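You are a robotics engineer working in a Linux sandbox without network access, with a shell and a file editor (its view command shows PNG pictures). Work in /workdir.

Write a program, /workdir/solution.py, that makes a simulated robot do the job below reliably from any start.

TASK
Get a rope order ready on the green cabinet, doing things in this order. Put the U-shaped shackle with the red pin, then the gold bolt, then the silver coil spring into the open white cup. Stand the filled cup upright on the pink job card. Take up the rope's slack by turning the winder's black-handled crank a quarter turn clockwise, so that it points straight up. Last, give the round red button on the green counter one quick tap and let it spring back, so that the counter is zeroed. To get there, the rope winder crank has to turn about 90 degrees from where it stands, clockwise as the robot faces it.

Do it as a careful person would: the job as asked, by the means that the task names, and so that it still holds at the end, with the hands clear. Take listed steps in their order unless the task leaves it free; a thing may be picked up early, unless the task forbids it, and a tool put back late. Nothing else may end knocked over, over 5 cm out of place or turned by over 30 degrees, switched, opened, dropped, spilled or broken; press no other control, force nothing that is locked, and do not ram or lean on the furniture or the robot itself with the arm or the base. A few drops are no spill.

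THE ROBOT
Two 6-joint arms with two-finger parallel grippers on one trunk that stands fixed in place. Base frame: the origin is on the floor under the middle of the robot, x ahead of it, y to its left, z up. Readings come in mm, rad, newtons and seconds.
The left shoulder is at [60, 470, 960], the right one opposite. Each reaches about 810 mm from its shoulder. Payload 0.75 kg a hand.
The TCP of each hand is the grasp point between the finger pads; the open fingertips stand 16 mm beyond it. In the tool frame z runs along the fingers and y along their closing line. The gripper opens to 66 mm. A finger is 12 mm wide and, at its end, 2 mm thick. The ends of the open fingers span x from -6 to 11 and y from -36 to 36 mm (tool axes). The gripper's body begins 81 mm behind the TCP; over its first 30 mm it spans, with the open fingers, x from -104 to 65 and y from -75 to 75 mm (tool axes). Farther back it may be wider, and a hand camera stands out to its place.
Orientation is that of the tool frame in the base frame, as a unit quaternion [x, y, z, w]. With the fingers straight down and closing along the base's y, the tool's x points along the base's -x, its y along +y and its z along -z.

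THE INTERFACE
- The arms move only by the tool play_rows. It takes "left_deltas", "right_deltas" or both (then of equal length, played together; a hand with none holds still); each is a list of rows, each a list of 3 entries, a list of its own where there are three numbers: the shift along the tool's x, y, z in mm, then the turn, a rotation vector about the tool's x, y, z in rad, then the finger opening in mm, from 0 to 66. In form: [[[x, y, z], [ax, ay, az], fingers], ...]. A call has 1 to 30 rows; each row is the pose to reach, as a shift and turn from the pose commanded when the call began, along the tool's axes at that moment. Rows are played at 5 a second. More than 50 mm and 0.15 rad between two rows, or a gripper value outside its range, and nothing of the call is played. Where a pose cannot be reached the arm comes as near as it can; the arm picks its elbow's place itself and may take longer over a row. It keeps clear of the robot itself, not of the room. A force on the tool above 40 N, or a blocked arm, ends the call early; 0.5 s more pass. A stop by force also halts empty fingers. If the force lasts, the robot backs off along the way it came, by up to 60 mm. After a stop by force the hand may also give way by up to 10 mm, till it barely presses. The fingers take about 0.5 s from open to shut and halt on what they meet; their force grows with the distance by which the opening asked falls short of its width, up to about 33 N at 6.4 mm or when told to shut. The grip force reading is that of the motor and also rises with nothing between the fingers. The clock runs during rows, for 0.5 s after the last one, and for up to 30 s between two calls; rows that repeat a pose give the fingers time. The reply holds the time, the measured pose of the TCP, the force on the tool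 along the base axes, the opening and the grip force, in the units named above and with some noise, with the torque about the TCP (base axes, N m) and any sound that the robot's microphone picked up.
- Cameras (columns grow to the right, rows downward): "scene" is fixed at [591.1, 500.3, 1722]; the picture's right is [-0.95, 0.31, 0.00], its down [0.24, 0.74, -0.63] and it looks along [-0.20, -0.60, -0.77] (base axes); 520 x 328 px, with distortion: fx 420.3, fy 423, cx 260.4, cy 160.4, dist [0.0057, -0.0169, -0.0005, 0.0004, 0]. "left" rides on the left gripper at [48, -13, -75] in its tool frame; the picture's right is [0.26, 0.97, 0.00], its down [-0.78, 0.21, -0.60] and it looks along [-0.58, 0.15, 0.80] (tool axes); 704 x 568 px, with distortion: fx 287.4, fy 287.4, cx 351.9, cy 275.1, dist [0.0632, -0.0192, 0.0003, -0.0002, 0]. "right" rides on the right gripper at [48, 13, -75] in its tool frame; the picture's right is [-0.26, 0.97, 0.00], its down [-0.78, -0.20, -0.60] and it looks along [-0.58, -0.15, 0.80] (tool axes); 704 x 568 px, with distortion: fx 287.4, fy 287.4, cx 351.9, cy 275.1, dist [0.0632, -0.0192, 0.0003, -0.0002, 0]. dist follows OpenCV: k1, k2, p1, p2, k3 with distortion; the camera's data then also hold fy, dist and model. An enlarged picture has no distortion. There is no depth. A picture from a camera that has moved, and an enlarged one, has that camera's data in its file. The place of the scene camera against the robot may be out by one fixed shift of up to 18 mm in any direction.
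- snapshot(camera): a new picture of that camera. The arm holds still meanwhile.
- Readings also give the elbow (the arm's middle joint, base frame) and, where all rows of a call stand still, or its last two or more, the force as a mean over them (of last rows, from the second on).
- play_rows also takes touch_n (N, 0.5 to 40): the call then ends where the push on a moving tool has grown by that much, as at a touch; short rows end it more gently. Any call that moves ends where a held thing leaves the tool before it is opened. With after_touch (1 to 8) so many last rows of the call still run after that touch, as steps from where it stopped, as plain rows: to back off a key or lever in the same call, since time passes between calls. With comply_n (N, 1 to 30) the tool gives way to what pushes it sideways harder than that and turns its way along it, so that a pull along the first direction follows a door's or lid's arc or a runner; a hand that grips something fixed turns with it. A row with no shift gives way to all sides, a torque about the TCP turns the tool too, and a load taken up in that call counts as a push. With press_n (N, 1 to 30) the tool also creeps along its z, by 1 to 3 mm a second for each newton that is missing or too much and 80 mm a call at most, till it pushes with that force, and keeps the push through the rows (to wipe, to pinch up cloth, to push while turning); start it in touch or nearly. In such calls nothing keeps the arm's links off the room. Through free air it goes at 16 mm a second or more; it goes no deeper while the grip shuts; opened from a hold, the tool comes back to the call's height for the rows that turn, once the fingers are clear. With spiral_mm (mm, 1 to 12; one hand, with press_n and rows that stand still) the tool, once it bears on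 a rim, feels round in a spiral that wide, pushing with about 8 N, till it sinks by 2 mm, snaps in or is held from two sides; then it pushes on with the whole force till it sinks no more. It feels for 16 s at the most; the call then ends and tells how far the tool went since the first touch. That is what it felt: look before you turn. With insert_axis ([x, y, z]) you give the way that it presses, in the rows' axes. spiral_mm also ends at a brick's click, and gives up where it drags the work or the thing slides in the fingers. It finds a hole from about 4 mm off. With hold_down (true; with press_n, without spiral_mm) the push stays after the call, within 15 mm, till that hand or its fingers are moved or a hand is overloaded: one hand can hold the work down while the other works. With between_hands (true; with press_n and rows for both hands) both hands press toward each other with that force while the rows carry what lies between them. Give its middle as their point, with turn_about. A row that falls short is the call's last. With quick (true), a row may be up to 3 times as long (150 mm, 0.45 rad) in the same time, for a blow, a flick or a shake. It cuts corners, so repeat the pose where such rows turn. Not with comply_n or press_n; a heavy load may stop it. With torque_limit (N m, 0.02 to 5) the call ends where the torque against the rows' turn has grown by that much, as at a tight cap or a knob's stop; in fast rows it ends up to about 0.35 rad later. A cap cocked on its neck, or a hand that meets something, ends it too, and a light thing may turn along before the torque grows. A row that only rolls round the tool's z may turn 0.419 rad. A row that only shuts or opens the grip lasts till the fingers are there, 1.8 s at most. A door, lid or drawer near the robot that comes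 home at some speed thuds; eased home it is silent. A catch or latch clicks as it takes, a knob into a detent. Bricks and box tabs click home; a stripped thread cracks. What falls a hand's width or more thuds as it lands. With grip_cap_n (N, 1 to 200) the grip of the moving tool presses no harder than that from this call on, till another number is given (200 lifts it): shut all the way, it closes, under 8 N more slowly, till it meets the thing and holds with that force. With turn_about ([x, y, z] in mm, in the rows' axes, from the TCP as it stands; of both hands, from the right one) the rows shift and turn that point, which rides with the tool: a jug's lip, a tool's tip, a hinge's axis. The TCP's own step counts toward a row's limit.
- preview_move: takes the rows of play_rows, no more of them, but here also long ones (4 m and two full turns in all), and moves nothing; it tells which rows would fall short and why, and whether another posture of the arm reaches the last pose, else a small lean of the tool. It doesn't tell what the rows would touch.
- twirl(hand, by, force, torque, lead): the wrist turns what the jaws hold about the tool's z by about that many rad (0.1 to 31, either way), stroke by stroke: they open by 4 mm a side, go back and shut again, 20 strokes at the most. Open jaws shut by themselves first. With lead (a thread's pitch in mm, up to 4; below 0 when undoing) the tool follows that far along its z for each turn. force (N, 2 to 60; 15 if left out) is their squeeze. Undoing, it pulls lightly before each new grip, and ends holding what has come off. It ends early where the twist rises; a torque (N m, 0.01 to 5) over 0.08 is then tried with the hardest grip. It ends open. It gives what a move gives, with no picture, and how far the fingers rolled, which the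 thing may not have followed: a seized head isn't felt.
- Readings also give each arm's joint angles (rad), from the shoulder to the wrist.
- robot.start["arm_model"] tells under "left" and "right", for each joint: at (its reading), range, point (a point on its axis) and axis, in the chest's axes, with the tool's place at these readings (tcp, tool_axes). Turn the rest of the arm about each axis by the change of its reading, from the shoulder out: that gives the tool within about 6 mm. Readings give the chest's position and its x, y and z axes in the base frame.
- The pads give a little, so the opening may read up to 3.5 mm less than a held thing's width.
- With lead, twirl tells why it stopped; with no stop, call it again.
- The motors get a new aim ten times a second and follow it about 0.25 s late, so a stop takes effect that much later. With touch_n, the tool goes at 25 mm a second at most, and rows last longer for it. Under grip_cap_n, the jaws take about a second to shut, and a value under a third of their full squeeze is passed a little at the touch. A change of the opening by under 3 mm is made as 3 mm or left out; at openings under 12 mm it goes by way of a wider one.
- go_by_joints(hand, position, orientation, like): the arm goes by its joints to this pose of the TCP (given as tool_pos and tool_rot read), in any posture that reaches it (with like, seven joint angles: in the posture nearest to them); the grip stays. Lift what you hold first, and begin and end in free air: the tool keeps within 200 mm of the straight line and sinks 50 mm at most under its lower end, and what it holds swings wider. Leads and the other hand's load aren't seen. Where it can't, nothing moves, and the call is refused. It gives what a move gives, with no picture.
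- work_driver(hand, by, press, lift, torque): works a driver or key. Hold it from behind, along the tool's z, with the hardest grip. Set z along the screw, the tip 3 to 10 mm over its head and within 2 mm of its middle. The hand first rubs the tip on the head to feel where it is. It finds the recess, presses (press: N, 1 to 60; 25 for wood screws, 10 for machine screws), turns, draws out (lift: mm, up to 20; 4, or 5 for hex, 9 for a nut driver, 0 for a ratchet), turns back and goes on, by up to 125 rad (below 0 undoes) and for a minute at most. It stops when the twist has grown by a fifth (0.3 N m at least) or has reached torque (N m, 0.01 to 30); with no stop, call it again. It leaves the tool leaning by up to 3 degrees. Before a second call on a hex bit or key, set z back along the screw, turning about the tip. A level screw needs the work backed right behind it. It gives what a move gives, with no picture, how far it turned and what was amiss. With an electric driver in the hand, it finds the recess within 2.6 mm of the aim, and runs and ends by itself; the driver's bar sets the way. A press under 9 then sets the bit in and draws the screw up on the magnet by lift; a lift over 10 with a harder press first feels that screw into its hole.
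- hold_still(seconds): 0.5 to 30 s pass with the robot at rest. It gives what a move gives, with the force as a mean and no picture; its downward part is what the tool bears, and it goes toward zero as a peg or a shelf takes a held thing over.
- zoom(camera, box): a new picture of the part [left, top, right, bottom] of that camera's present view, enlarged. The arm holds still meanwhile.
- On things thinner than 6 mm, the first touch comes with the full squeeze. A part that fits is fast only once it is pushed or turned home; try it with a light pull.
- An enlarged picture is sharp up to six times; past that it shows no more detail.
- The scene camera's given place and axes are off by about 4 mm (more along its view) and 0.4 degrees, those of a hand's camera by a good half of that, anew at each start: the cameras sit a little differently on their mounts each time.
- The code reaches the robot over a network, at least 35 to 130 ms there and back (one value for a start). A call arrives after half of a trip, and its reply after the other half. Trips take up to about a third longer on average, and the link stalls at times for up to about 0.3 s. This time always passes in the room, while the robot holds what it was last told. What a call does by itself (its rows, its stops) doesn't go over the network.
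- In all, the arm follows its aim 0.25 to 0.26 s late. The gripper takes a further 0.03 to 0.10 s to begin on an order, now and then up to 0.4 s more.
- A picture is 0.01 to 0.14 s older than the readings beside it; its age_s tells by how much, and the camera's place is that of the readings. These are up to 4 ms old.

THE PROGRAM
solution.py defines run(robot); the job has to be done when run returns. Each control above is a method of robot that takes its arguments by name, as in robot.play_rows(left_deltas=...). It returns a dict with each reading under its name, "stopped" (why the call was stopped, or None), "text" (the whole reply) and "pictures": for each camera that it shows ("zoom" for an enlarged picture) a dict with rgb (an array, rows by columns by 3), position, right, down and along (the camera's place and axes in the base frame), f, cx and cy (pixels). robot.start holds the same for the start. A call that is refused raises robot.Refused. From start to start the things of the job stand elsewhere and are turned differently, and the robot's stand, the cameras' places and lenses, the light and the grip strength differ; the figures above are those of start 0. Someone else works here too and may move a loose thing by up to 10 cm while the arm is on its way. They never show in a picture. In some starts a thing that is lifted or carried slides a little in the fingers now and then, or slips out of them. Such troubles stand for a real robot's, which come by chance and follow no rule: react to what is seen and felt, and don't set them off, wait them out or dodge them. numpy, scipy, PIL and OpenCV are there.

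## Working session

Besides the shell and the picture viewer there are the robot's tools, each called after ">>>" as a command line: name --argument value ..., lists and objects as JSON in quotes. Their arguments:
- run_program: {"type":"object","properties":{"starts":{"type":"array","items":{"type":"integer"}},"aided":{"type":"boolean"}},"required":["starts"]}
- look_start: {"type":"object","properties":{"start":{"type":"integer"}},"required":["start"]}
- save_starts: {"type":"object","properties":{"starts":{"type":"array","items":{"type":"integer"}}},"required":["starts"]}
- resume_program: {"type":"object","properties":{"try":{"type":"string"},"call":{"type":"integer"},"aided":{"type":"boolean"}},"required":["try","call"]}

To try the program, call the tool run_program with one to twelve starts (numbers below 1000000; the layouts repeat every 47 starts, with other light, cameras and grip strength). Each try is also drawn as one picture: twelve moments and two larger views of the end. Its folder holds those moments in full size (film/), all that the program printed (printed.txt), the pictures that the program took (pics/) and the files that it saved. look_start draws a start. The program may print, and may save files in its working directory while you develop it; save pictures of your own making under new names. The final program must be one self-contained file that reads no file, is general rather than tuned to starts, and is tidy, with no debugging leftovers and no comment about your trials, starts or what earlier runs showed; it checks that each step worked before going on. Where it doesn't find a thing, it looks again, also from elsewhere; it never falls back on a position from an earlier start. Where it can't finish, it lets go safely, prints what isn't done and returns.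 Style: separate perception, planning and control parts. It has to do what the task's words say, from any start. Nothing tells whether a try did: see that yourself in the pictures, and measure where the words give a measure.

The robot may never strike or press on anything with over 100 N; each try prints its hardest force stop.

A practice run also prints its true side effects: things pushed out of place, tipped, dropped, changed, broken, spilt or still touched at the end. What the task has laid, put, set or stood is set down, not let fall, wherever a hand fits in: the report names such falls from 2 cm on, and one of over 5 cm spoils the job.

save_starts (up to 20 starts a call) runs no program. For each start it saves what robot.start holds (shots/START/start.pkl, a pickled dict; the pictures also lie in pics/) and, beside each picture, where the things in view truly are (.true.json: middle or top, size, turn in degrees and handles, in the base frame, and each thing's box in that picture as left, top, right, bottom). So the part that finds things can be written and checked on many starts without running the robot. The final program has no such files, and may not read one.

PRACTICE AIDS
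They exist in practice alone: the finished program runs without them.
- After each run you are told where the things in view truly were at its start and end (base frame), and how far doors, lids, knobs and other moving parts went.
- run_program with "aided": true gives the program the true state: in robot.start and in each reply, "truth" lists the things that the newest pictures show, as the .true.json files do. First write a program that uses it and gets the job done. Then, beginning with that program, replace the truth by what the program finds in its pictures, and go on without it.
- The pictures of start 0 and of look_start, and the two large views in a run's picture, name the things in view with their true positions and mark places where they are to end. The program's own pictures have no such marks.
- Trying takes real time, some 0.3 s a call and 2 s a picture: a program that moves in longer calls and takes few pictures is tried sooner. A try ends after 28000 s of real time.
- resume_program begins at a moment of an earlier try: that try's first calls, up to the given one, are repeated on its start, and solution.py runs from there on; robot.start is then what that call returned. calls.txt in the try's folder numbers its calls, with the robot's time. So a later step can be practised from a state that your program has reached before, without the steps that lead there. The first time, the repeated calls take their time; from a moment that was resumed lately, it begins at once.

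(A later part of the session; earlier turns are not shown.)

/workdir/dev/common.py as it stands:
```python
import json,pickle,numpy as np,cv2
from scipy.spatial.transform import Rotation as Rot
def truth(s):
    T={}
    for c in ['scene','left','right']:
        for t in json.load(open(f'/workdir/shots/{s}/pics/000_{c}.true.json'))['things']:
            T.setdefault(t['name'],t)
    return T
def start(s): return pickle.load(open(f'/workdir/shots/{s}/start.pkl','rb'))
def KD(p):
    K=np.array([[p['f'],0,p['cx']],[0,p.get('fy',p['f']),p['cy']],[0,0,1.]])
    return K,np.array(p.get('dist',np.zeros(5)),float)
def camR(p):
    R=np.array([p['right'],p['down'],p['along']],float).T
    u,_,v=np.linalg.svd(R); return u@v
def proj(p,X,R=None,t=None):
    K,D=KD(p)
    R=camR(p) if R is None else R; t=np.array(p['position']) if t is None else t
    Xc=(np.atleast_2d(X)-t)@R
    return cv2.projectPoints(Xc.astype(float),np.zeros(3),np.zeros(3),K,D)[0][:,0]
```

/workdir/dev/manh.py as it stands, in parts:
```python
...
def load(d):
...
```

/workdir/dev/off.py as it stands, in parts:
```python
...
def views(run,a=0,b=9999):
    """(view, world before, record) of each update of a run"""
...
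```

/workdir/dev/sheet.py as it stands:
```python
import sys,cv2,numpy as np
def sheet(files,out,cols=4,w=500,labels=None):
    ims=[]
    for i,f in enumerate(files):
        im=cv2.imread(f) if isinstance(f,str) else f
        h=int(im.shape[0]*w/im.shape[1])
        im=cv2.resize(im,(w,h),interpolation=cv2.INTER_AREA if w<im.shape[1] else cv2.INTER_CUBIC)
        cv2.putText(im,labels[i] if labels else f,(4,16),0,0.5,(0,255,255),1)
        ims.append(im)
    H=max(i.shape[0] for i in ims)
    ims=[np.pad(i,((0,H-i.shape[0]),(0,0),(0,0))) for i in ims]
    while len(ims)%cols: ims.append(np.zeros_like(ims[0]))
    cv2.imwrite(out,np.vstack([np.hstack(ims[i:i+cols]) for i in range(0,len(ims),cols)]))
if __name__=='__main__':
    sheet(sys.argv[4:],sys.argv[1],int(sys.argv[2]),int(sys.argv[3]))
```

```bash
cd /workdir; cat src/20_calib.py; cat dev/off.py dev/dbg.py dev/pics.py dev/calls.py
```

```text
# ======================================================================================
# Perception: pictures, and where the cameras truly are
# ======================================================================================
class View:
    """An undistorted picture with the pose of its camera."""
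    TOP_TINT = np.array([-0.04, -0.20, np.log(165)])

    def __init__(self, picture):
        self.f, self.centre = picture['f'], np.array([picture['cx'], picture['cy']])
        lens = np.array([[self.f, 0, picture['cx']], [0, picture.get('fy', self.f), picture['cy']], [0, 0, 1]])
        ideal = np.array([[self.f, 0, picture['cx']], [0, self.f, picture['cy']], [0, 0, 1]])
        raw = np.ascontiguousarray(picture['rgb'][..., :3], np.uint8)
        self.size = raw.shape[1::-1]
        maps = cv2.initUndistortRectifyMap(lens, np.array(picture.get('dist', np.zeros(5)), float), None,
                                           ideal, self.size, cv2.CV_32FC1)
        self.rgb = cv2.remap(raw, *maps, cv2.INTER_LINEAR, borderMode=cv2.BORDER_REPLICATE).astype(np.float32)
        self.valid = (maps[0] > 1) & (maps[0] < self.size[0] - 2) & (maps[1] > 1) & (maps[1] < self.size[1] - 2)
        self.pos = np.array(picture['position'], float)
        self.rot = Rotation.from_matrix(np.array([picture[k] for k in ('right', 'down', 'along')]).T).as_matrix()
        self.tint = None

    def project(self, points):
        """Pixels of points (..., 3); those behind the camera land far outside the picture."""
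        local = (points - self.pos) @ self.rot
        return np.clip(local[..., :2] / np.maximum(local[..., 2:], 0.5) * self.f + self.centre, -2e4, 2e4)

    def rays(self, pixels):
        flat = (pixels - self.centre) / self.f
        return unit(np.concatenate([flat, np.ones(flat.shape[:-1] + (1,))], -1)) @ self.rot.T

    def sample(self, image, pixels):
        """Values of an image at pixels (rows, columns, 2), zero outside it."""
        return cv2.remap(image.astype(np.float32, copy=False), pixels.astype(np.float32), None, cv2.INTER_LINEAR)

    def cover(self, bodies, margin):
        """Mask of the pixels that convex bodies, each given by its corners, hide."""
        mask = np.zeros(self.valid.shape, np.uint8)
        for corners in bodies:
            depth = (corners - self.pos) @ self.rot[:, 2] - 5
            front, back = depth > 0, depth <= 0
            if front.any():
                share = (depth[front, None] / (depth[front, None] - depth[back]))[..., None]
                cut = corners[front, None] + share * (corners[back] - corners[front, None])
                pixels = self.project(np.vstack([corners[front], cut.reshape(-1, 3)]))
                cv2.fillConvexPoly(mask, cv2.convexHull(pixels.astype(np.int32)), 1)
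        return cv2.dilate(mask, np.ones((2 * margin + 1,) * 2, np.uint8)) > 0

    def hide_fingers(self, pos, rot, opening):
        bodies = [np.vstack([finger_corners(a, side, opening), finger_corners(b, side, opening)]) @ rot.T + pos
                  for side in (1, -1) for a, b in zip(FINGER, FINGER[1:])]
        self.valid &= ~self.cover(bodies, 14)

    def balance(self, region, usual=None):
        """Set tint: each pixel's log red/green, log blue/green and log brightness against the cabinet's top.

        The top's own three values are sought in a region, near the usual ones if there are any, and returned.
        """
        log = np.log(cv2.GaussianBlur(self.rgb, (0, 0), 0.8) + 4)
        tint = np.dstack([log[..., 0] - log[..., 1], log[..., 2] - log[..., 1], log[..., 1]])
        some = tint[region & self.valid][::5]
        some = some[some[:, 2] > np.log(70)]
        table = self.TOP_TINT if usual is None else usual
        for width in (0.11, 0.08, 0.06, 0.04) if usual is None else (0.05, 0.04):
            near = some[norm(some[:, :2] - table[:2]) < width]
            if len(near) > 300:
                table = np.median(near, 0)
        self.tint = (tint - table).astype(np.float32)
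        return table

    def table_green(self):
        red, blue, light = np.moveaxis(self.tint, -1, 0)
        return (np.hypot(red / 0.07, blue / 0.09) < 1) & (light > -0.9) & (light < 0.4)


def squared_up(view, covariance):
    """The camera's true axes, and their covariance, from lines: furniture and walls run along the base axes."""
    grey = cv2.cvtColor(view.rgb, cv2.COLOR_RGB2GRAY).astype(np.uint8)
    found = cv2.createLineSegmentDetector(cv2.LSD_REFINE_STD, 0.8, 0.6, 1.0).detect(grey)[0]
    ends = np.zeros((0, 2, 2)) if found is None else found.reshape(-1, 2, 2).astype(float)
    ends = ends[norm(ends[:, 1] - ends[:, 0]) > 18]
    if not len(ends):
        return view.rot, np.eye(3)
    red, green, blue = np.moveaxis(view.rgb, -1, 0)
    card = ndimage.binary_dilation((red > 1.2 * green) & (blue > green) & (red > 110), iterations=5)
    along = ends[:, :1] + np.linspace(0, 1, 9)[:, None] * (ends[:, 1:] - ends[:, :1])
    ends = ends[view.sample(view.valid & ~card, along).mean(1) > 0.7]
    rays, length = view.rays(ends), norm(ends[:, 1] - ends[:, 0])
    normals, sigma = unit(np.cross(rays[:, 0], rays[:, 1])), np.hypot(0.5 / length, 0.002)
    levers = np.sqrt(np.maximum(1 - unit(rays.sum(1)) ** 2, 0.03))

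    whitened = grid(*[np.linspace(-3, 3, 19)] * 3)
    turns, blur = whitened @ np.linalg.cholesky(covariance).T, np.sqrt(np.trace(covariance) / 3) / 5
    score = -2 * (whitened ** 2).sum(1)
    for normal, lever, width, votes in zip(normals, levers, np.hypot(sigma, blur), np.sqrt(length)):
        score += votes * np.exp(-0.5 * (np.abs((normal + np.cross(turns, normal)) / lever).min(1) / width) ** 2)

    turn, each = from_rotvec(turns[score.argmax()]), np.arange(len(normals))
    for slack in (1, 0.6, 0.3, 0.15, 0, 0, 0):
        turned = normals @ turn.T
        axis = np.abs(turned / levers).argmin(1)
        angle, rows = (turned / levers)[each, axis], np.cross(turned, np.eye(3)[axis]) / levers[each, axis, None]
        width = np.hypot(sigma, slack * blur)
        weight = 1 / width ** 2 / (1 + (angle / (2 * width)) ** 2) ** 2
        information = rows.T @ (weight[:, None] * rows) + np.eye(3) * 10
        turn = from_rotvec(-np.linalg.solve(information + np.linalg.inv(covariance), rows.T @ (weight * angle))) @ turn
    return turn @ view.rot, np.linalg.inv(information)


# Borders of the cabinet's green top: axis across, place, side where the green is, extent, what stands there.
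BORDERS = [
    (1, CABINET.low[1], 1, (-165, 215), None),
    (1, CABINET.high[1], -1, (-165, 215), None),
    (0, CABINET.high[0], -1, (-435, 315), None),
    (0, PLATE.low[0], -1, (-98, 268), PLATE),
    (1, FLANGES.low[1], -1, (-17, 157), FLANGES),
    (1, FLANGES.high[1], 1, (-17, 157), FLANGES),
]


def strongest_steps(view, pixels, across, inside, usable, reach):
    """For each pixel, how far along `across` the nearest sharp step into the mask `inside` lies (nan: none)."""
    offsets = np.arange(-60, 61)
    strips = pixels[:, None] + offsets[:, None] * across[:, None]
    ahead, behind = [ndimage.correlate1d(view.sample(inside, strips), k / k.sum(), mode='nearest')
                     for k in (1.0 * (np.arange(-8, 9) > 3), 1.0 * (np.arange(-6, 7) < 0))]
    step = norm(ndimage.gaussian_filter1d(view.sample(view.rgb, strips), 1.0, axis=1, order=1))
    good = ((step == ndimage.maximum_filter1d(step, 7)) & (step > 3) & (ahead > 0.75) & (behind < 0.25)
            & (ndimage.minimum_filter1d(view.sample(usable, strips), 15) > 0.99) & (np.abs(offsets) < reach[:, None]))
    best = np.where(good, np.abs(offsets), 99).argmin(1).clip(1, len(offsets) - 2)
    each = np.arange(len(pixels))
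    before, top, after = (step[each, best + k] for k in (-1, 0, 1))
    place = offsets[best] + 0.5 * (before - after) / np.minimum(before - 2 * top + after, -1e-6)
    return np.where(good[each, best], place, np.nan)


def border_marks(view, doubt):
    """Marks on the borders of the top, sought within `doubt` mm of where they should show.

    A mark is a point and a direction of a known line, and a pixel at which that line is seen.
    """
    green = view.table_green().astype(np.float32)
    usable = (view.valid & ~view.cover([s.outline() for s in WINDER], 6)).astype(np.float32)
    marks = []
    for axis, place, side, extent, solid in BORDERS:
        from_green = (view.pos[axis] - place) * side > 0
        points = np.zeros((int(np.ptp(extent) / 3), 3))
        points[:, axis], points[:, 1 - axis] = place, np.linspace(*extent, len(points))
        points[:, 2] = TOP if from_green or not solid else solid.high[2]
        way = np.cross(np.eye(3)[axis] * side, Z)
        points = points[(view.sample(usable, view.project(points)[None])[0] > 0.99) & (norm(points - view.pos) < 560)]
        if len(points) < 12 or not (from_green or solid):
            continue
        pixels = view.project(points)
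        along = unit(view.project(points + way) - pixels)
        across = np.c_[along[:, 1], -along[:, 0]]
        scale = view.f / ((points - view.pos) @ view.rot[:, 2])
        found = strongest_steps(view, pixels, across, green, usable, 3 + doubt * scale) / scale
        agree = np.abs(found[:, None] - found) < 1.2
        run = (pixels - pixels[0]) @ along[0]
        chosen = agree[agree.sum(1).argmax()]
        for _ in range(3):
            if chosen.sum() >= 12:
                line = np.polyval(np.polyfit(run[chosen], (found * scale)[chosen], 1), run)
                chosen = np.abs(found * scale - line) < 1.0
        if chosen.sum() >= max(12, 0.5 * np.isfinite(found).sum()):
            ends = np.flatnonzero(chosen)[[chosen.sum() // 6, -1 - chosen.sum() // 6]]
            marks += [(points[i], way, pixels[i] + line[i] * across[i]) for i in ends]
    return marks


def button_marks(view, doubt):
    """Marks through the red button, if it shows whole."""
    body = Rod(BUTTON, BUTTON + 12 * X, 8)
    if (body.middle - view.pos) @ view.rot[:, 2] < 50 or view.pos[0] > BUTTON[0] - 30:
        return []
    expected = cv2.moments(cv2.convexHull(view.project(body.outline()).astype(np.float32)))
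    centre = np.array([expected['m10'], expected['m01']]) / expected['m00']
    _, labels, stats, centres = cv2.connectedComponentsWithStats((view.tint[..., 0] > 0.55).astype(np.uint8))
    edge = np.unique(labels[ndimage.binary_dilation(~view.valid, iterations=2)])
    for label in np.argsort(norm(centres - centre)):
        near = norm(centres[label] - centre) < (doubt + 3) * view.f / norm(body.middle - view.pos)
        if near and label not in edge and 0.75 < stats[label, cv2.CC_STAT_AREA] / expected['m00'] < 1.3:
            pixel = view.project(body.middle) + centres[label] - centre
            return [(body.middle, Y, pixel), (body.middle, Z, pixel)]
    return []


def fingertip_marks(view, pos, rot, opening):
    """Marks through the corners of the fingertips, in the tool frame; the tool is at pos, rot for the view."""
    marks, dark = [], np.log(view.rgb.max(2) + 20)
    for side in (1, -1):
        outline = np.array([TIP_CORNER, TIP_CORNER - 12 * X, TIP_CORNER + [7, 15, -36]]) + opening / 2 * Y
        outline[:, 1] *= side
        corner, *edges = view.project(outline @ rot.T + pos)
        first, second = unit(np.array(edges) - corner)
        share = grid(*[np.arange(-12, 13)] * 2)[:, ::-1] @ np.linalg.inv([first, second])
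        wedge = 1 / (1 + np.exp(2 * share.min(1).reshape(25, 25).astype(np.float32)))
        left, top = corner.astype(int) - 34
        match = cv2.matchTemplate(dark[top:top + 69, left:left + 69], wedge, cv2.TM_CCOEFF_NORMED)
        match = cv2.resize(match, None, fx=5, fy=5, interpolation=cv2.INTER_CUBIC)
        _, best, _, place = cv2.minMaxLoc(match)
        if best > 0.93:
            pixel = (np.array(place) - 2) / 5 + [left + 12, top + 12]
            marks += [(outline[0], X, pixel), (outline[0], Y, pixel)]
    return marks


def find_station(views):
    """Rough place of the station in the base frame, from the outline of the green top."""
    cell = 5.0
    xs, ys = np.arange(0, 1000, cell), np.arange(-950, 800, cell)
    cells = grid(xs, ys, [TOP]).reshape(len(xs), len(ys), 3)
    tx, ty = np.arange(-170, 261, cell), np.arange(-480, 361, cell)
    places = grid(tx, ty, [TOP]).reshape(len(tx), len(ty), 3)
    free = (CABINET.distance(places) <= 0) & (FLANGES.distance(places) > 0)
    template = np.where(free, np.exp(-ndimage.distance_transform_edt(free) * cell / 25), -1.5).astype(np.float32)
    score = 0
    for view in views:
        pixels = view.project(cells)
        view.balance(view.cover([grid((200, 800), (-700, 550), [TOP])], 0))
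        green = view.sample(view.table_green() & view.valid, pixels)
        score = score + cv2.matchTemplate(green, template, cv2.TM_CCORR)
    i, j = np.unravel_index(score.argmax(), score.shape)
    return np.array([xs[i] - tx[0] - 8, ys[j] - ty[0], 0.0])


class Calibration:
    """Turns an arm's readings into true poses in the station frame, learning from every picture.

    Unknowns: six joint offsets, the shift to the station frame, the camera's shift and turn on its mount.
    """
    SPREAD = np.r_[np.radians([0.8, 0.4, 0.4, 3, 3, 3]), 15, 15, 4, 2.5, 2.5, 2.5, np.radians([0.25] * 3)]

    def __init__(self, kin, q, view):
        self.kin = kin
        pos, rot = kin.forward(q)
        self.mount = (rot.T @ (view.pos - pos), rot.T @ view.rot)
        self.expected, self.state = np.zeros((2, len(self.SPREAD)))
        self.covariance = np.diag(self.SPREAD ** 2)
        self.postures, self.axes, self.marks, self.tops = [], [], [], []

    def start_at(self, station):
        """Set the station's rough place in the base frame."""
        self.expected[6:9] = self.state[6:9] = -station

    def links(self, q):
        elbow, wrist, pos, rot = self.kin.links(q + self.state[:6])
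        return elbow + self.state[6:9], wrist + self.state[6:9], pos + self.state[6:9], rot

    def tool(self, q):
        return self.links(q)[2:]

    def joints(self, pos, rot):
        """The readings at which the tool truly has this pose."""
        return self.kin.inverse(pos - self.state[6:9], rot) - self.state[:6]

    def camera(self, q, states):
        """Camera poses (states, postures, ...). The tool frame stands in as one more, last posture."""
        pos, rot = self.kin.forward(q + states[:, None, :6])
        pos = np.concatenate([pos + states[:, None, 6:9], np.zeros_like(pos[:, :1])], 1)
        rot = np.concatenate([rot, np.broadcast_to(np.eye(3), rot[:, :1].shape)], 1)
        return (pos + np.einsum('spij,sj->spi', rot, self.mount[0] + states[:, 9:12]),
                rot @ (from_rotvec(states[:, 12:]) @ self.mount[1])[:, None])

    def nudged(self):
        """The state, and then the state with each unknown changed a little."""
        return self.state + np.vstack([np.zeros_like(self.SPREAD), np.diag(self.SPREAD) * 1e-4])

    def place(self, view):
        """Give a view its camera's pose and the doubt in it; returns the covariance of its shift and turn."""
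        pos, rot = (a[:, 0] for a in self.camera(view.q[None], self.nudged()))
        view.pos, view.rot = pos[0], rot[0]
        rows = np.c_[pos[1:] - pos[0], to_rotvec(rot[1:] @ rot[0].T)].T / self.SPREAD * 1e4
        covariance = rows @ self.covariance @ rows.T
        view.doubt = np.sqrt(np.linalg.eigvalsh(covariance[:3, :3])[-1])
        return covariance

    def level(self, picture, opening):
        """Learn from the fingertips and the straight lines in a picture of this arm's camera; returns its view."""
        view = View(picture)
        rot = view.rot @ self.mount[1].T
        pos = view.pos - rot @ self.mount[0]
        view.q, view.number = self.kin.inverse(pos, rot), len(self.postures)
        view.hide_fingers(pos, rot, opening)
        if opening > 60:
            self.add_marks(view, -1, fingertip_marks(view, pos, rot, opening))
        axes, covariance = squared_up(view, self.place(view)[3:, 3:] + np.eye(3) * np.radians(0.5) ** 2)
        self.postures.append(view.q)
        self.axes.append((axes, np.linalg.cholesky(np.linalg.inv(covariance + np.eye(3) * np.radians(0.12) ** 2)).T))
        self.solve()
        self.place(view)
        return view

    def anchor(self, view):
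        """Learn from the station's borders and button in a levelled view."""
        self.place(view)
        top = view.cover([CABINET.outline()[1::2]], 0) & ~view.cover([PLATE.outline(), FLANGES.outline()], 3)
        self.tops.append(view.balance(top, np.median(self.tops, 0) if len(self.tops) > 2 else None))
        view.marks = border_marks(view, 6 + 3 * view.doubt) + button_marks(view, 6 + 3 * view.doubt)
        self.add_marks(view, view.number, view.marks)
        self.solve()
        self.place(view)

    def add_marks(self, view, posture, marks):
        for point, way, pixel in marks:
            sigma = 1.5 / view.f if posture < 0 else np.hypot(0.6 / view.f, 0.8 / norm(point - view.pos))
            self.marks.append((posture, point, way, view.rays(pixel) @ view.rot, sigma))

    def misfits(self, states):
        """How far all that was seen is from what these states predict, in standard deviations."""
        pos, rot = self.camera(np.array(self.postures), states)
        axes, whiten = map(np.array, zip(*self.axes))
        turns = to_rotvec((axes @ np.swapaxes(rot[:, :-1], -1, -2)).reshape(-1, 3, 3)).reshape(len(states), -1, 3)
        misfits = np.einsum('pij,spj->spi', whiten, turns).reshape(len(states), -1)
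        if not self.marks:
            return misfits
        posture, point, way, ray, sigma = map(np.array, zip(*self.marks))
        normal = unit(np.cross(point - pos[:, posture], way))
        return np.c_[misfits, np.einsum('smi,smij,mj->sm', normal, rot[:, posture], ray) / sigma]

    def solve(self):
        for tolerance in (30, 15, 8, 5, 3, 2.5, 2.5):
            misfits = self.misfits(self.nudged())
            rows, weight = (misfits[1:] - misfits[0]).T * 1e4, 1 / (1 + (misfits[0] / tolerance) ** 2) ** 2
            covariance = np.linalg.inv(rows.T @ (weight[:, None] * rows) + np.eye(len(self.state)))
            pull = rows.T @ (weight * misfits[0]) + (self.state - self.expected) / self.SPREAD
            self.state = self.state - self.SPREAD * (covariance @ pull)
        self.covariance = covariance * np.outer(self.SPREAD, self.SPREAD)


import sys,glob,os,json,pickle,types
import numpy as np,cv2
from common import truth,start
from sheet import sheet
S=types.ModuleType('S'); sys.modules['S']=S
exec(compile(''.join(open(f).read() for f in sorted(glob.glob('/workdir/src/*.py'))),'S','exec'),S.__dict__)
np.set_printoptions(precision=2,suppress=True,linewidth=190)
def pic(f):
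    p=json.load(open(f[:-4]+'.json')); p['rgb']=cv2.imread(f)[...,::-1]; return p
def bgr(v): return np.ascontiguousarray(v.rgb[...,::-1].clip(0,255).astype(np.uint8))
def draw_model(v,im=None):
    im=bgr(v) if im is None else im
    pts=np.vstack([np.linspace(*[np.r_[(pl,e) if ax==0 else (e,pl),880] for e in ex],90) for ax,pl,sd,ex,so in S.BORDERS])
    for m in v.marks: cv2.circle(im,tuple(m[2].astype(int)),7,(255,0,255),2)
    for u in v.project(pts): cv2.circle(im,tuple((u*8).astype(int)),8,(0,0,255),-1,cv2.LINE_AA,3)
    for s in S.WINDER:
        m=v.cover([s.outline()],0).astype(np.uint8)
        cv2.drawContours(im,cv2.findContours(m,cv2.RETR_LIST,cv2.CHAIN_APPROX_SIMPLE)[0],-1,(255,255,0),1)
    return im
def replay(run,verbose=False):
    """calibrated views of a run, with the truth in the station frame"""
    d='/workdir/runs/'+run; L=pickle.load(open(d+'/log.pkl','rb')); st=L[0][3]; s=int(run.split('start')[1].split('_')[0])
    T=dict(truth(s%47))
    for n,name,k,r in L:
        for t in r.get('truth',[]) or []: T.setdefault(t['name'],t)
    pv=np.array(T['rope winder crank']['pivot'])*[1,1,0]; C={}
    for h in ('left','right'):
        k=S.Kinematics(st['arm_model'][h],np.array(st['chest position'])); p=dict(st['pictures'][h]); p['rgb']=cv2.imread(f'{d}/pics/000_{h}.png')[...,::-1]
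        C[h]=S.Calibration(k,k.angles(st[h+'_joint angles']),S.View(p)); C[h].start_at(pv+[8,-10,0])
    F=sorted((f for f in glob.glob(d+'/pics/*.png') if not os.path.basename(f).startswith('000')),key=lambda f:int(os.path.basename(f).split('_')[0])); V=[]; last=st; i=0
    for n,name,k,r in L[1:]:
        if 'time' in r: last=r
        if name in('snapshot','zoom'):
            h=k['camera']; f=F[i]; i+=1
            if h=='scene' or name=='zoom': continue
            p=dict(r['pictures'][h]); p['rgb']=cv2.imread(f)[...,::-1]
            old=C[h].state.copy(); v=C[h].level(p,last[h+'_grip_width']); C[h].anchor(v); pp,pr=(a[0,0] for a in C[h].camera(v.q[None],old[None])); v.name=run[4:]+'/'+os.path.basename(f)[:-4]; v.h=h; v.n=n; v.last=last; V.append(v)
            if verbose: print(v.name,'innov',v.pos-pp,np.degrees(S.to_rotvec(v.rot@pr.T)),len(v.marks),'%.1f'%v.doubt)
    return V,{n:(np.array(t['centre'])-pv,t.get('yaw')) for n,t in T.items()},C,pv
RUNS=sorted(os.path.basename(r) for r in glob.glob('/workdir/runs/00[89]_*'))
def cached(run):
    V,T,pv=pickle.load(open('/tmp/c_%s.pkl'%run,'rb'))
    for v in V: v.rgb=v.rgb.astype(np.float32); v.tint=v.tint.astype(np.float32)
    return V,T,pv

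KINDS={k.name:k for k in (S.CUP,S.FILTER,S.SHACKLE,S.BOLT,S.CARD,S.SPRING)}
def files(run):
    d='/workdir/runs/%s/'%run
    F=sorted((f for f in glob.glob(d+'pics/*.png') if not os.path.basename(f).startswith('000')),key=lambda f:int(os.path.basename(f).split('_')[0]))
    L=pickle.load(open(d+'log.pkl','rb')); N=[e[0] for e in L if e[1] in('snapshot','zoom')]
    return {0:d+'pics/000_right.png',**dict(zip(N,F[-len(N):]))}
def views(run,a=0,b=9999):
    """(view, world before, record) of each update of a run"""
    F=files(run)
    for d in pickle.load(open('/workdir/runs/%s/views.pkl'%run,'rb')):
        if not a<=d['call']<=b: continue
        v=S.View(dict(d['pic'],rgb=cv2.imread(F[d['call']])[...,::-1])); v.pos,v.rot,v.doubt=d['pos'],d['rot'],d['doubt']
        v.valid=np.unpackbits(d['valid'])[:v.valid.size].reshape(v.valid.shape)>0; v.balance(np.zeros_like(v.valid),d['table']); v.call=d['call']
        W=S.World(); W.lying=[KINDS[k] for k in d['lying']]; W.crank=d['crank']
        W.things={KINDS[k]:S.Thing(KINDS[k],p,y,s,e) for k,(p,y,e,s) in d['before'].items()}
        yield v,W,d
from off import *
run=sys.argv[1]; kind=KINDS[sys.argv[2]]; sel=eval(sys.argv[3]); ims=[]; names=[]
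for v,W,d in views(run):
    if v.call not in sel: continue
    F=S.Finder(v,d['hidden']+[s.outline() for s in S.crank_solids(W.crank)]); ev,iv=F.evidence(kind,W.others(kind)); old=W.things.get(kind)
    yaws=[0] if kind.round else np.arange(0,np.pi,0.3); T=[F.fit(kind,s,yaws,ev) for s in F.seeds(kind,ev)]
    if old: T.append(F.fit(kind,old.placed(kind.outline.mean(0)),[old.yaw],ev))
    im=bgr(v); m=im.copy(); m[ev>0]=m[ev>0]*0.5+(0,127,0); m[ev<0]=m[ev<0]*0.5+(0,0,100); m[~iv]//=3
    print('call',v.call,'old',old and (old.pos[:2],round(old.error)),'doubt %.1f'%v.doubt,'->',kind.name in d['in_sight'])
    for t in T:
        r=F.rate(t,ev,iv); ins,area=F.silhouette(t,ev); mg=int(np.sqrt(area)/6)+3; ar=F.silhouette(t,ev,mg)[0]
        print('   ',t.pos[:2],'yaw %.0f rate %.2f seen %.2f err %.1f fill %.2f spill %.2f gr %.2f hits %.2f'%(np.degrees(t.yaw),r,t.seen,t.error,(ins>0).sum()/max(1,(ins!=0).sum()),(ar>0).sum()/max(1,(ar!=0).sum()),F.silhouette(t,F.ground,mg)[0].mean(),(ins>0).sum()/area/max(t.seen,.01)))
        cv2.polylines(m,[F.outline(t).astype(np.int32)],True,(255,255,0),1)
    ims+=[im,m]; names+=['call %d'%v.call,'']
sheet(ims,'../view/a.png',int(os.environ.get('C',4)),int(os.environ.get('P',400)),names)
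from off import *
F=files(sys.argv[1]); sel=eval(sys.argv[2]); cols=int(sys.argv[3]) if len(sys.argv)>3 else 4; w=int(sys.argv[4]) if len(sys.argv)>4 else 352
sel=[n for n in F if n in sel]
sheet([cv2.imread(F[n]) for n in sel],'../view/a.png',cols,w,['call %d'%n for n in sel]); print(sel)
from off import *
run=sys.argv[1]; a,b=int(sys.argv[2]),int(sys.argv[3]); h=sys.argv[4] if len(sys.argv)>4 else 'right'
np.set_printoptions(precision=1)
L=pickle.load(open('/workdir/runs/%s/log.pkl'%run,'rb'))
for n,name,k,r in L:
    if a<=n<=b:
        if 'time' not in r: print(n,name); continue
        d=k.get(h+'_deltas')
        print(n,name[:4],'%.1f'%r['time'],len(d) if d else '',np.array(d[-1][0]) if d else '','%.0f'%d[-1][2] if d else '',{x:y for x,y in k.items() if x in('touch_n','quick')} or '','p',np.array(r[h+'_tool_pos']),'F',np.array(r[h+'_wrist_force']),'w',r[h+'_grip_width'],'q3 %.2f'%r[h+'_joint angles'][3],(r['stopped'] or '')[:int(os.environ.get('W',400))])
```

```bash
cd /workdir; ls runs | tail -6; cat runs/015_start4/printed.txt | cut -c1-200; ls runs/015_start4 runs/015_start4/film
```

```text
013_start0
014_start0
015_start1
015_start2
015_start3
015_start4
 take cup [ 1.3 -1.  -0.6] 2.0
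 take shackle [ 2.3 -0.8  1.3] 46.4
 fill [ 0.   0.  -4.1] 46.4 1.05
 wedged 46.8 50.9
   in cup shackle 446.25
 take bolt [2.  1.7 5.4] 18.2
 fill [1.3 1.7 5.5] 18.2 1.29
   in cup bolt 534.75
 take spring [ 0.  -1.2  4.7] 0.0
Trouble: the fingers missed the spring
 take spring [ 1.5  0.1 -1. ] 0.0
Trouble: the fingers missed the spring
 take spring [0.  0.2 3.1] 0.0
Trouble: the fingers missed the spring
 take spring [-1.1  0.3  1.9] 0.0
Trouble: the fingers missed the spring
 take spring [-0.9 -1.4 -0.7] 0.0
Trouble: the fingers missed the spring
 take spring [ 0.8  0.4 -0.1] 14.6
 fill [ 0.3 -0.1 -2. ] 14.6 1.12
   in cup spring 0.69
 card [-105.5  199.5    0. ] [0. 0. 0.]
 take cup [-0.6 -2.9  0.9] 1.9
 card [10.5 -8.5  0. ] [0. 0. 0.]
 take cup [ 1.4 -0.3 -0. ] 1.9
Trouble: the card was not found
Trouble: the card was not found
Trouble: the card was not found
Trouble: the card was not found
Trouble: the card was not found
Trouble: the card was not found
Not done: stand the cup on the card; turn the crank up; tap the button
runs/015_start4:
calls.txt
film
film.png
log.pkl
pics
printed.txt
solution.py
views.pkl

runs/015_start4/film:
00_0s.png
01_23s.png
02_57s.png
03_79s.png
04_102s.png
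05_129s.png
06_169s.png
07_213s.png
08_265s.png
09_328s.png
10_427s.png
11_500s.png
```

```bash
cd /workdir/dev; cat > vw.py <<'E'
from off import *
run=sys.argv[1]; a=int(sys.argv[2]) if len(sys.argv)>2 else 0; b=int(sys.argv[3]) if len(sys.argv)>3 else 9999
np.set_printoptions(precision=0)
s=int(run.split('start')[1].split('_')[0]); T=dict(truth(s%47)); pv=np.array(T['rope winder crank']['pivot'])*[1,1,0]
print({n:(np.array(t['centre'])-pv,t.get('yaw')) for n,t in T.items() if 'centre' in t})
for d in pickle.load(open('/workdir/runs/%s/views.pkl'%run,'rb')):
    if a<=d['call']<=b:
        print(d['call'],'cam',d['pos'],'%.1f'%d['doubt'],'st',d['station']-pv,' '.join('%s%s(%.0f,%.0f|%.0f|e%.0f)'%(k[:3],'*' if k in d['in_sight'] else '',p[0],p[1],np.degrees(y),e) for k,(p,y,e,s) in d['after'].items()))
E
python3 vw.py 015_start4
```

```text
{'shackle': (array([-139., -394.,  885.]), -110.0), 'stain cup': (array([  89., -218.,  910.]), -95.0), 'hex bolt': (array([ -70., -250.,  891.]), -146.0), 'coil spring': (array([-99.,  -3., 889.]), -92.0), 'index card': (array([   0., -350.,  881.]), -108.0), 'rope winder crank': (array([  64.,    2., 1050.]), None), 'counter reset button': (array([ -9., 185., 935.]), None), 'rope reel': (array([ 110.,  190., 1180.]), None), 'stock spares drawer': (array([ -58., -303.,  778.]), None), 'carburetor': (array([-103., -358.,  763.]), -84.0)}
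0 cam [-310. -227. 1234.] 1.2 st [4. 3. 1.] cup*(88,-218|0|e7) oil*(126,-350|0|e8) bol*(-68,-249|33|e6) car*(-1,-351|72|e6)
6 cam [-210. -361. 1204.] 1.3 st [4. 3. 1.] cup*(90,-217|0|e6) oil*(128,-350|0|e8) bol*(-68,-248|33|e5) car*(0,-350|72|e5) sha*(-139,-394|250|e5) spr*(-101,-5|92|e7)
9 cam [-136. -336. 1155.] 1.3 st [4. 3. 1.] cup*(90,-216|0|e5) oil*(128,-352|0|e5) bol(-68,-248|33|e5) car*(-0,-350|72|e7) sha(-139,-394|250|e5) spr(-101,-5|92|e7)
12 cam [-171. -229. 1131.] 1.2 st [4. 3. 1.] cup*(90,-218|0|e5) oil(128,-352|0|e5) bol(-68,-248|33|e5) car(-0,-350|72|e7) sha(-139,-394|250|e5) spr*(-101,-8|91|e6)
15 cam [ -52. -278. 1024.] 1.2 st [4. 3. 0.] cup*(90,-218|0|e4) oil(128,-352|0|e5) bol(-68,-248|33|e5) car(-0,-350|72|e7) sha(-139,-394|250|e5) spr(-101,-8|91|e6)
27 cam [-187. -221. 1102.] 0.9 st [4. 2. 0.] oil*(130,-352|0|e8) bol*(-68,-250|33|e4) car*(0,-350|72|e8) sha(-139,-394|250|e5) spr(-101,-8|91|e6) cup*(-101,-149|0|e3)
30 cam [-167. -434. 1032.] 1.1 st [4. 1. 1.] oil(130,-352|0|e8) bol*(-66,-246|32|e5) car*(2,-350|72|e10) sha*(-138,-394|250|e3) spr(-101,-8|91|e6) cup*(-101,-149|0|e3)
38 cam [-150. -187. 1076.] 0.8 st [4. 1. 1.] oil*(132,-351|0|e11) bol*(-68,-252|34|e7) car*(0,-350|72|e9) spr(-101,-8|91|e6) cup*(-101,-150|0|e5)
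48 cam [-154. -183. 1079.] 0.7 st [4. 1. 1.] oil(132,-351|0|e11) bol*(-67,-250|33|e6) car*(0,-350|72|e10) spr(-101,-8|91|e6) cup*(-104,-152|0|e4) sha(-98,-147|0|e25)
51 cam [-146. -289. 1000.] 0.9 st [4. 1. 1.] oil(132,-351|0|e11) bol*(-68,-250|34|e4) car*(0,-350|72|e10) spr(-101,-8|91|e6) cup*(-104,-152|0|e4)
61 cam [-170. -198. 1068.] 0.7 st [4. 1. 1.] oil(132,-351|0|e11) car(0,-350|72|e10) spr*(-100,-8|92|e4) cup*(-104,-152|0|e5)
68 cam [-164. -198. 1066.] 0.7 st [4. 1. 1.] oil(132,-351|0|e11) car(0,-350|72|e10) spr(-100,-8|92|e4) cup*(-104,-152|0|e4) bol(-107,-138|0|e25)
71 cam [-166.  -86. 1005.] 0.6 st [4. 1. 1.] oil(132,-351|0|e11) car(0,-350|72|e10) spr*(-101,-7|91|e3) cup(-104,-152|0|e4)
82 cam [-252. -161. 1113.] 0.6 st [5. 1. 0.] oil(132,-351|0|e11) car(0,-350|72|e10) spr*(-106,-6|91|e5) cup*(-104,-152|0|e5)
85 cam [-160.  -97. 1015.] 0.6 st [ 5.  1. -0.] oil(132,-351|0|e11) car(0,-350|72|e10) spr*(-104,-6|93|e3) cup(-104,-152|0|e5)
94 cam [-257. -166. 1112.] 0.5 st [ 5.  1. -0.] oil(132,-351|0|e11) car(0,-350|72|e10) spr*(-99,-2|90|e5) cup*(-104,-152|0|e5)
97 cam [-149.  -86. 1010.] 0.5 st [ 5.  1. -0.] oil(132,-351|0|e11) car(0,-350|72|e10) spr*(-98,-3|94|e3) cup(-104,-152|0|e5)
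108 cam [-250. -159. 1108.] 0.5 st [ 5.  1. -0.] oil(132,-351|0|e11) car(0,-350|72|e10) spr*(-105,-0|95|e4) cup*(-104,-152|0|e5)
111 cam [-148.  -90. 1013.] 0.5 st [ 5.  1. -0.] oil(132,-351|0|e11) car(0,-350|72|e10) spr*(-104,-1|97|e4) cup(-104,-152|0|e5)
120 cam [-258. -156. 1115.] 0.5 st [ 6.  1. -0.] oil(132,-351|0|e11) car(0,-350|72|e10) spr*(-100,0|97|e4) cup*(-104,-151|0|e5)
123 cam [-138.  -93. 1010.] 0.5 st [ 6.  1. -1.] oil(132,-351|0|e11) car(0,-350|72|e10) spr*(-99,2|97|e4) cup(-104,-151|0|e5)
133 cam [-251. -154. 1113.] 0.4 st [ 6.  1. -1.] oil(132,-351|0|e11) car(0,-350|72|e10) spr*(-94,2|101|e4) cup*(-104,-151|0|e5)
136 cam [-131.  -24. 1043.] 0.5 st [ 6.  1. -1.] oil(132,-351|0|e11) car*(0,-352|72|e12) spr*(-92,4|97|e3) cup*(-104,-154|0|e5)
144 cam [-157. -204. 1101.] 0.5 st [ 6.  1. -1.] oil(132,-351|0|e11) car*(-0,-350|72|e6) cup*(-106,-150|0|e4)
151 cam [-158. -202. 1106.] 0.5 st [ 6.  1. -1.] oil(132,-351|0|e11) car*(0,-350|73|e7) cup*(-106,-150|0|e3) spr(-105,-168|0|e25)
154 cam [-155. -227. 1080.] 0.5 st [ 6.  1. -1.] oil(132,-351|0|e11) car*(-0,-351|72|e6) cup*(-104,-150|0|e4)
168 cam [-112. -378. 1103.] 0.6 st [ 6.  1. -1.] oil*(128,-352|0|e6) car(-0,-351|72|e25) cup*(10,-353|0|e3)
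171 cam [-150. -385. 1162.] 0.6 st [ 6.  1. -1.] oil*(128,-351|0|e6) car(-0,-351|72|e25) cup*(11,-353|0|e4)
174 cam [ -84. -434. 1125.] 0.6 st [ 6.  1. -0.] oil*(127,-350|0|e7) car(-0,-351|72|e25) cup*(10,-352|0|e3)
177 cam [-210. -357. 1206.] 0.5 st [ 6.  1. -0.] oil*(129,-350|0|e9) car(-0,-351|72|e25) cup*(12,-354|0|e5)
180 cam [-103. -299. 1143.] 0.5 st [ 6.  1. -0.] oil*(128,-350|0|e5) car(-0,-351|72|e25) cup*(12,-356|0|e8)
183 cam [-185. -379. 1155.] 0.5 st [ 6.  1. -0.] oil*(129,-350|0|e7) car(-0,-351|72|e25) cup*(12,-354|0|e5)
186 cam [-212. -266. 1146.] 0.4 st [ 6.  1. -0.] oil(129,-350|0|e7) car(-0,-351|72|e25) cup*(12,-358|0|e6)
189 cam [-209. -189. 1087.] 0.4 st [6. 1. 0.] oil(129,-350|0|e7) car(-0,-351|72|e25) cup(12,-358|0|e6)
192 cam [-117. -404. 1132.] 0.5 st [6. 1. 0.] oil*(128,-351|0|e5) car(-0,-351|72|e25) cup*(10,-353|0|e4)
195 cam [-134. -275. 1109.] 0.4 st [5. 1. 0.] oil*(128,-351|0|e5) car*(0,-349|72|e9) cup*(11,-358|0|e5)
198 cam [ -92. -343. 1079.] 0.4 st [5. 1. 0.] oil(128,-351|0|e5) car(0,-349|72|e9) cup*(10,-356|0|e3)
211 cam [-107. -376. 1106.] 0.5 st [5. 1. 0.] oil*(126,-351|0|e5) car(0,-349|72|e25) cup*(-6,-350|0|e3)
214 cam [-149. -389. 1163.] 0.5 st [5. 1. 0.] oil*(127,-350|0|e5) car(0,-349|72|e25) cup*(-6,-350|0|e3)
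217 cam [ -83. -432. 1119.] 0.5 st [5. 1. 0.] oil*(128,-350|0|e6) car(0,-349|72|e25) cup*(-6,-349|0|e3)
220 cam [-212. -358. 1211.] 0.4 st [5. 1. 0.] oil*(128,-350|0|e8) car(0,-349|72|e25) cup*(-4,-351|0|e4)
223 cam [-106. -294. 1140.] 0.4 st [5. 1. 0.] oil*(128,-352|0|e4) car(0,-349|72|e25) cup*(-4,-351|0|e4)
226 cam [-190. -376. 1153.] 0.4 st [5. 1. 0.] oil*(127,-351|0|e6) car(0,-349|72|e25) cup*(-4,-351|0|e4)
229 cam [-211. -263. 1143.] 0.3 st [5. 1. 0.] oil(127,-351|0|e6) car(0,-349|72|e25) cup*(-4,-354|0|e5)
232 cam [-210. -186. 1086.] 0.3 st [5. 1. 0.] oil(127,-351|0|e6) car(0,-349|72|e25) cup(-4,-354|0|e5)
235 cam [-119. -403. 1133.] 0.4 st [5. 1. 0.] oil*(128,-350|0|e5) car(0,-349|72|e25) cup*(-6,-350|0|e3)
238 cam [-135. -274. 1110.] 0.3 st [5. 1. 1.] oil*(126,-352|0|e8) car(0,-349|72|e25) cup*(-4,-353|0|e6)
241 cam [ -25. -417. 1103.] 0.4 st [5. 1. 1.] oil*(127,-351|0|e3) car(0,-349|72|e25) cup(-4,-353|0|e6)
244 cam [-202. -137. 1070.] 0.3 st [5. 1. 1.] oil(127,-351|0|e3) car(0,-349|72|e25) cup(-4,-353|0|e6)
247 cam [-138. -333. 1154.] 0.4 st [5. 1. 1.] oil*(126,-350|0|e5) car(0,-349|72|e25) cup*(-5,-353|0|e6)
250 cam [-171. -234. 1131.] 0.3 st [5. 1. 1.] oil(126,-350|0|e5) car(0,-349|72|e25) cup(-5,-353|0|e6)
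253 cam [-149. -387. 1158.] 0.4 st [5. 1. 1.] oil*(126,-351|0|e5) car(0,-349|72|e25) cup*(-6,-350|0|e3)
256 cam [ -85. -432. 1120.] 0.4 st [5. 1. 1.] oil*(128,-350|0|e6) car(0,-349|72|e25) cup*(-6,-349|0|e3)
259 cam [-212. -357. 1208.] 0.3 st [5. 1. 1.] oil*(126,-350|0|e8) car(0,-349|72|e25) cup*(-5,-351|0|e4)
262 cam [-104. -297. 1140.] 0.3 st [5. 1. 1.] oil*(128,-352|0|e4) car(0,-349|72|e25) cup(-5,-351|0|e4)
265 cam [-186. -378. 1154.] 0.4 st [5. 1. 1.] oil*(128,-350|0|e6) car(0,-349|72|e25) cup*(-4,-350|0|e4)
268 cam [-208. -267. 1145.] 0.3 st [5. 1. 1.] oil(128,-350|0|e6) car(0,-349|72|e25) cup*(-4,-354|0|e5)
271 cam [-209. -188. 1086.] 0.3 st [5. 1. 1.] oil(128,-350|0|e6) car(0,-349|72|e25) cup(-4,-354|0|e5)
274 cam [-120. -406. 1132.] 0.4 st [5. 1. 1.] oil*(127,-351|0|e5) car(0,-349|72|e25) cup*(-6,-350|0|e3)
277 cam [-134. -273. 1114.] 0.3 st [5. 1. 1.] oil*(126,-352|0|e7) car(0,-349|72|e25) cup*(-3,-353|0|e6)
280 cam [ -22. -411. 1105.] 0.4 st [5. 1. 1.] oil*(128,-352|0|e3) car(0,-349|72|e25) cup(-3,-353|0|e6)
283 cam [-200. -136. 1068.] 0.3 st [5. 1. 1.] oil(128,-352|0|e3) car(0,-349|72|e25) cup(-3,-353|0|e6)
286 cam [-137. -331. 1154.] 0.3 st [5. 1. 1.] oil*(126,-350|0|e5) car(0,-349|72|e25) cup*(-5,-352|0|e6)
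289 cam [-171. -235. 1132.] 0.3 st [5. 1. 1.] oil(126,-350|0|e5) car(0,-349|72|e25) cup(-5,-352|0|e6)
292 cam [-149. -386. 1161.] 0.3 st [5. 1. 1.] oil*(127,-351|0|e5) car(0,-349|72|e25) cup*(-6,-350|0|e3)
295 cam [ -82. -433. 1120.] 0.3 st [5. 1. 1.] oil*(128,-350|0|e6) car(0,-349|72|e25) cup*(-6,-349|0|e3)
298 cam [-210. -357. 1207.] 0.3 st [5. 1. 1.] oil*(126,-350|0|e8) car(0,-349|72|e25) cup*(-4,-350|0|e4)
301 cam [-108. -295. 1139.] 0.3 st [5. 1. 1.] oil*(127,-352|0|e4) car(0,-349|72|e25) cup*(-4,-350|0|e4)
304 cam [-189. -378. 1155.] 0.3 st [5. 1. 1.] oil*(128,-350|0|e6) car(0,-349|72|e25) cup*(-4,-350|0|e4)
307 cam [-211. -267. 1147.] 0.2 st [5. 1. 1.] oil(128,-350|0|e6) car(0,-349|72|e25) cup*(-4,-354|0|e5)
310 cam [-210. -187. 1085.] 0.3 st [5. 1. 1.] oil(128,-350|0|e6) car(0,-349|72|e25) cup(-4,-354|0|e5)
313 cam [-121. -406. 1134.] 0.3 st [5. 1. 1.] oil*(128,-351|0|e5) car(0,-349|72|e25) cup*(-6,-350|0|e3)
316 cam [-136. -274. 1113.] 0.3 st [5. 1. 1.] oil*(128,-352|0|e8) car(0,-349|72|e25) cup*(-4,-354|0|e6)
319 cam [ -18. -412. 1102.] 0.3 st [5. 1. 1.] oil*(127,-351|0|e3) car(0,-349|72|e25) cup(-4,-354|0|e6)
322 cam [-201. -135. 1069.] 0.3 st [5. 1. 1.] oil(127,-351|0|e3) car(0,-349|72|e25) cup(-4,-354|0|e6)
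325 cam [-138. -335. 1153.] 0.3 st [5. 1. 1.] oil*(126,-351|0|e5) car(0,-349|72|e25) cup*(-5,-352|0|e6)
328 cam [-172. -234. 1134.] 0.2 st [5. 1. 1.] oil(126,-351|0|e5) car(0,-349|72|e25) cup(-5,-352|0|e6)
331 cam [-147. -386. 1158.] 0.3 st [5. 1. 1.] oil*(127,-350|0|e5) car(0,-349|72|e25) cup*(-5,-350|0|e3)
334 cam [ -83. -431. 1120.] 0.3 st [5. 1. 1.] oil*(128,-350|0|e6) car(0,-349|72|e25) cup*(-6,-349|0|e3)
337 cam [-210. -360. 1205.] 0.3 st [5. 1. 1.] oil*(126,-350|0|e7) car(0,-349|72|e25) cup*(-4,-351|0|e4)
340 cam [-101. -293. 1140.] 0.2 st [5. 1. 1.] oil*(127,-352|0|e4) car(0,-349|72|e25) cup(-4,-351|0|e4)
343 cam [-186. -375. 1154.] 0.3 st [5. 1. 1.] oil*(128,-350|0|e6) car(0,-349|72|e25) cup*(-4,-350|0|e4)
346 cam [-211. -266. 1146.] 0.2 st [5. 1. 1.] oil(128,-350|0|e6) car(0,-349|72|e25) cup*(-4,-354|0|e5)
349 cam [-208. -188. 1086.] 0.2 st [5. 1. 1.] oil(128,-350|0|e6) car(0,-349|72|e25) cup(-4,-354|0|e5)
352 cam [-121. -404. 1132.] 0.3 st [5. 1. 1.] oil*(127,-351|0|e5) car(0,-349|72|e25) cup*(-6,-350|0|e3)
355 cam [-135. -275. 1117.] 0.2 st [5. 1. 1.] oil*(127,-352|0|e7) car(0,-349|72|e25) cup*(-4,-354|0|e6)
358 cam [ -24. -408. 1107.] 0.3 st [5. 1. 1.] oil*(128,-352|0|e3) car(0,-349|72|e25) cup(-4,-354|0|e6)
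361 cam [-202. -134. 1059.] 0.2 st [5. 1. 1.] oil(128,-352|0|e3) car(0,-349|72|e25) cup(-4,-354|0|e6)
364 cam [-138. -336. 1158.] 0.3 st [5. 1. 1.] oil*(126,-352|0|e5) car(0,-349|72|e25) cup*(-4,-352|0|e6)
367 cam [-168. -235. 1128.] 0.2 st [5. 1. 1.] oil(126,-352|0|e5) car(0,-349|72|e25) cup(-4,-352|0|e6)
370 cam [-146. -389. 1158.] 0.3 st [5. 1. 1.] oil*(128,-351|0|e5) car(0,-349|72|e25) cup*(-5,-350|0|e3)
373 cam [ -85. -431. 1124.] 0.3 st [5. 1. 1.] oil*(128,-350|0|e6) car(0,-349|72|e25) cup*(-6,-349|0|e3)
376 cam [-212. -357. 1207.] 0.2 st [5. 1. 1.] oil*(126,-350|0|e8) car(0,-349|72|e25) cup*(-4,-350|0|e4)
379 cam [-104. -295. 1140.] 0.2 st [5. 1. 1.] oil*(127,-352|0|e4) car(0,-349|72|e25) cup(-4,-350|0|e4)
382 cam [-190. -375. 1155.] 0.3 st [5. 2. 1.] oil*(129,-351|0|e6) car(0,-349|72|e25) cup*(-3,-351|0|e4)
385 cam [-215. -266. 1145.] 0.2 st [5. 2. 1.] oil(129,-351|0|e6) car(0,-349|72|e25) cup*(-4,-354|0|e5)
388 cam [-210. -188. 1083.] 0.2 st [5. 2. 1.] oil(129,-351|0|e6) car(0,-349|72|e25) cup(-4,-354|0|e5)
391 cam [-119. -406. 1131.] 0.3 st [5. 2. 1.] oil*(127,-350|0|e4) car(0,-349|72|e25) cup*(-6,-350|0|e3)
394 cam [-136. -275. 1113.] 0.2 st [5. 2. 1.] oil*(127,-350|0|e4) car(0,-349|72|e25) cup*(-4,-354|0|e5)
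397 cam [ -21. -412. 1106.] 0.3 st [5. 2. 2.] oil*(127,-351|0|e3) car(0,-349|72|e25) cup(-4,-354|0|e5)
400 cam [-197. -139. 1068.] 0.2 st [5. 2. 2.] oil(127,-351|0|e3) car(0,-349|72|e25) cup(-4,-354|0|e5)
403 cam [-137. -333. 1149.] 0.2 st [5. 2. 2.] oil*(127,-350|0|e5) car(0,-349|72|e25) cup*(-5,-353|0|e5)
406 cam [-173. -237. 1134.] 0.2 st [5. 2. 1.] oil(127,-350|0|e5) car(0,-349|72|e25) cup(-5,-353|0|e5)
409 cam [-148. -385. 1161.] 0.2 st [5. 2. 1.] oil*(128,-351|0|e5) car(0,-349|72|e25) cup*(-6,-350|0|e3)
412 cam [ -84. -431. 1121.] 0.2 st [5. 2. 1.] oil*(128,-350|0|e6) car(0,-349|72|e25) cup*(-6,-349|0|e3)
415 cam [-211. -355. 1208.] 0.2 st [5. 2. 1.] oil*(127,-350|0|e8) car(0,-349|72|e25) cup*(-5,-352|0|e4)
418 cam [-102. -294. 1137.] 0.2 st [5. 2. 1.] oil*(126,-352|0|e4) car(0,-349|72|e25) cup(-5,-352|0|e4)
421 cam [-189. -374. 1155.] 0.2 st [5. 2. 1.] oil*(128,-350|0|e6) car(0,-349|72|e25) cup*(-4,-350|0|e4)
424 cam [-212. -266. 1146.] 0.2 st [5. 2. 1.] oil(128,-350|0|e6) car(0,-349|72|e25) cup*(-4,-354|0|e5)
427 cam [-210. -186. 1084.] 0.2 st [5. 2. 1.] oil(128,-350|0|e6) car(0,-349|72|e25) cup(-4,-354|0|e5)
430 cam [-119. -410. 1133.] 0.3 st [5. 2. 2.] oil*(128,-351|0|e4) car(0,-349|72|e25) cup*(-6,-349|0|e3)
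433 cam [-133. -273. 1115.] 0.2 st [5. 2. 2.] oil*(126,-352|0|e7) car(0,-349|72|e25) cup*(-4,-353|0|e6)
436 cam [ -23. -411. 1104.] 0.2 st [5. 2. 2.] oil*(128,-352|0|e3) car(0,-349|72|e25) cup(-4,-353|0|e6)
439 cam [-197. -135. 1071.] 0.2 st [5. 2. 2.] oil(128,-352|0|e3) car(0,-349|72|e25) cup(-4,-353|0|e6)
442 cam [-136. -334. 1159.] 0.2 st [5. 2. 2.] oil*(126,-352|0|e5) car(0,-349|72|e25) cup*(-4,-352|0|e6)
445 cam [-172. -234. 1131.] 0.2 st [5. 2. 2.] oil(126,-352|0|e5) car(0,-349|72|e25) cup(-4,-352|0|e6)
```

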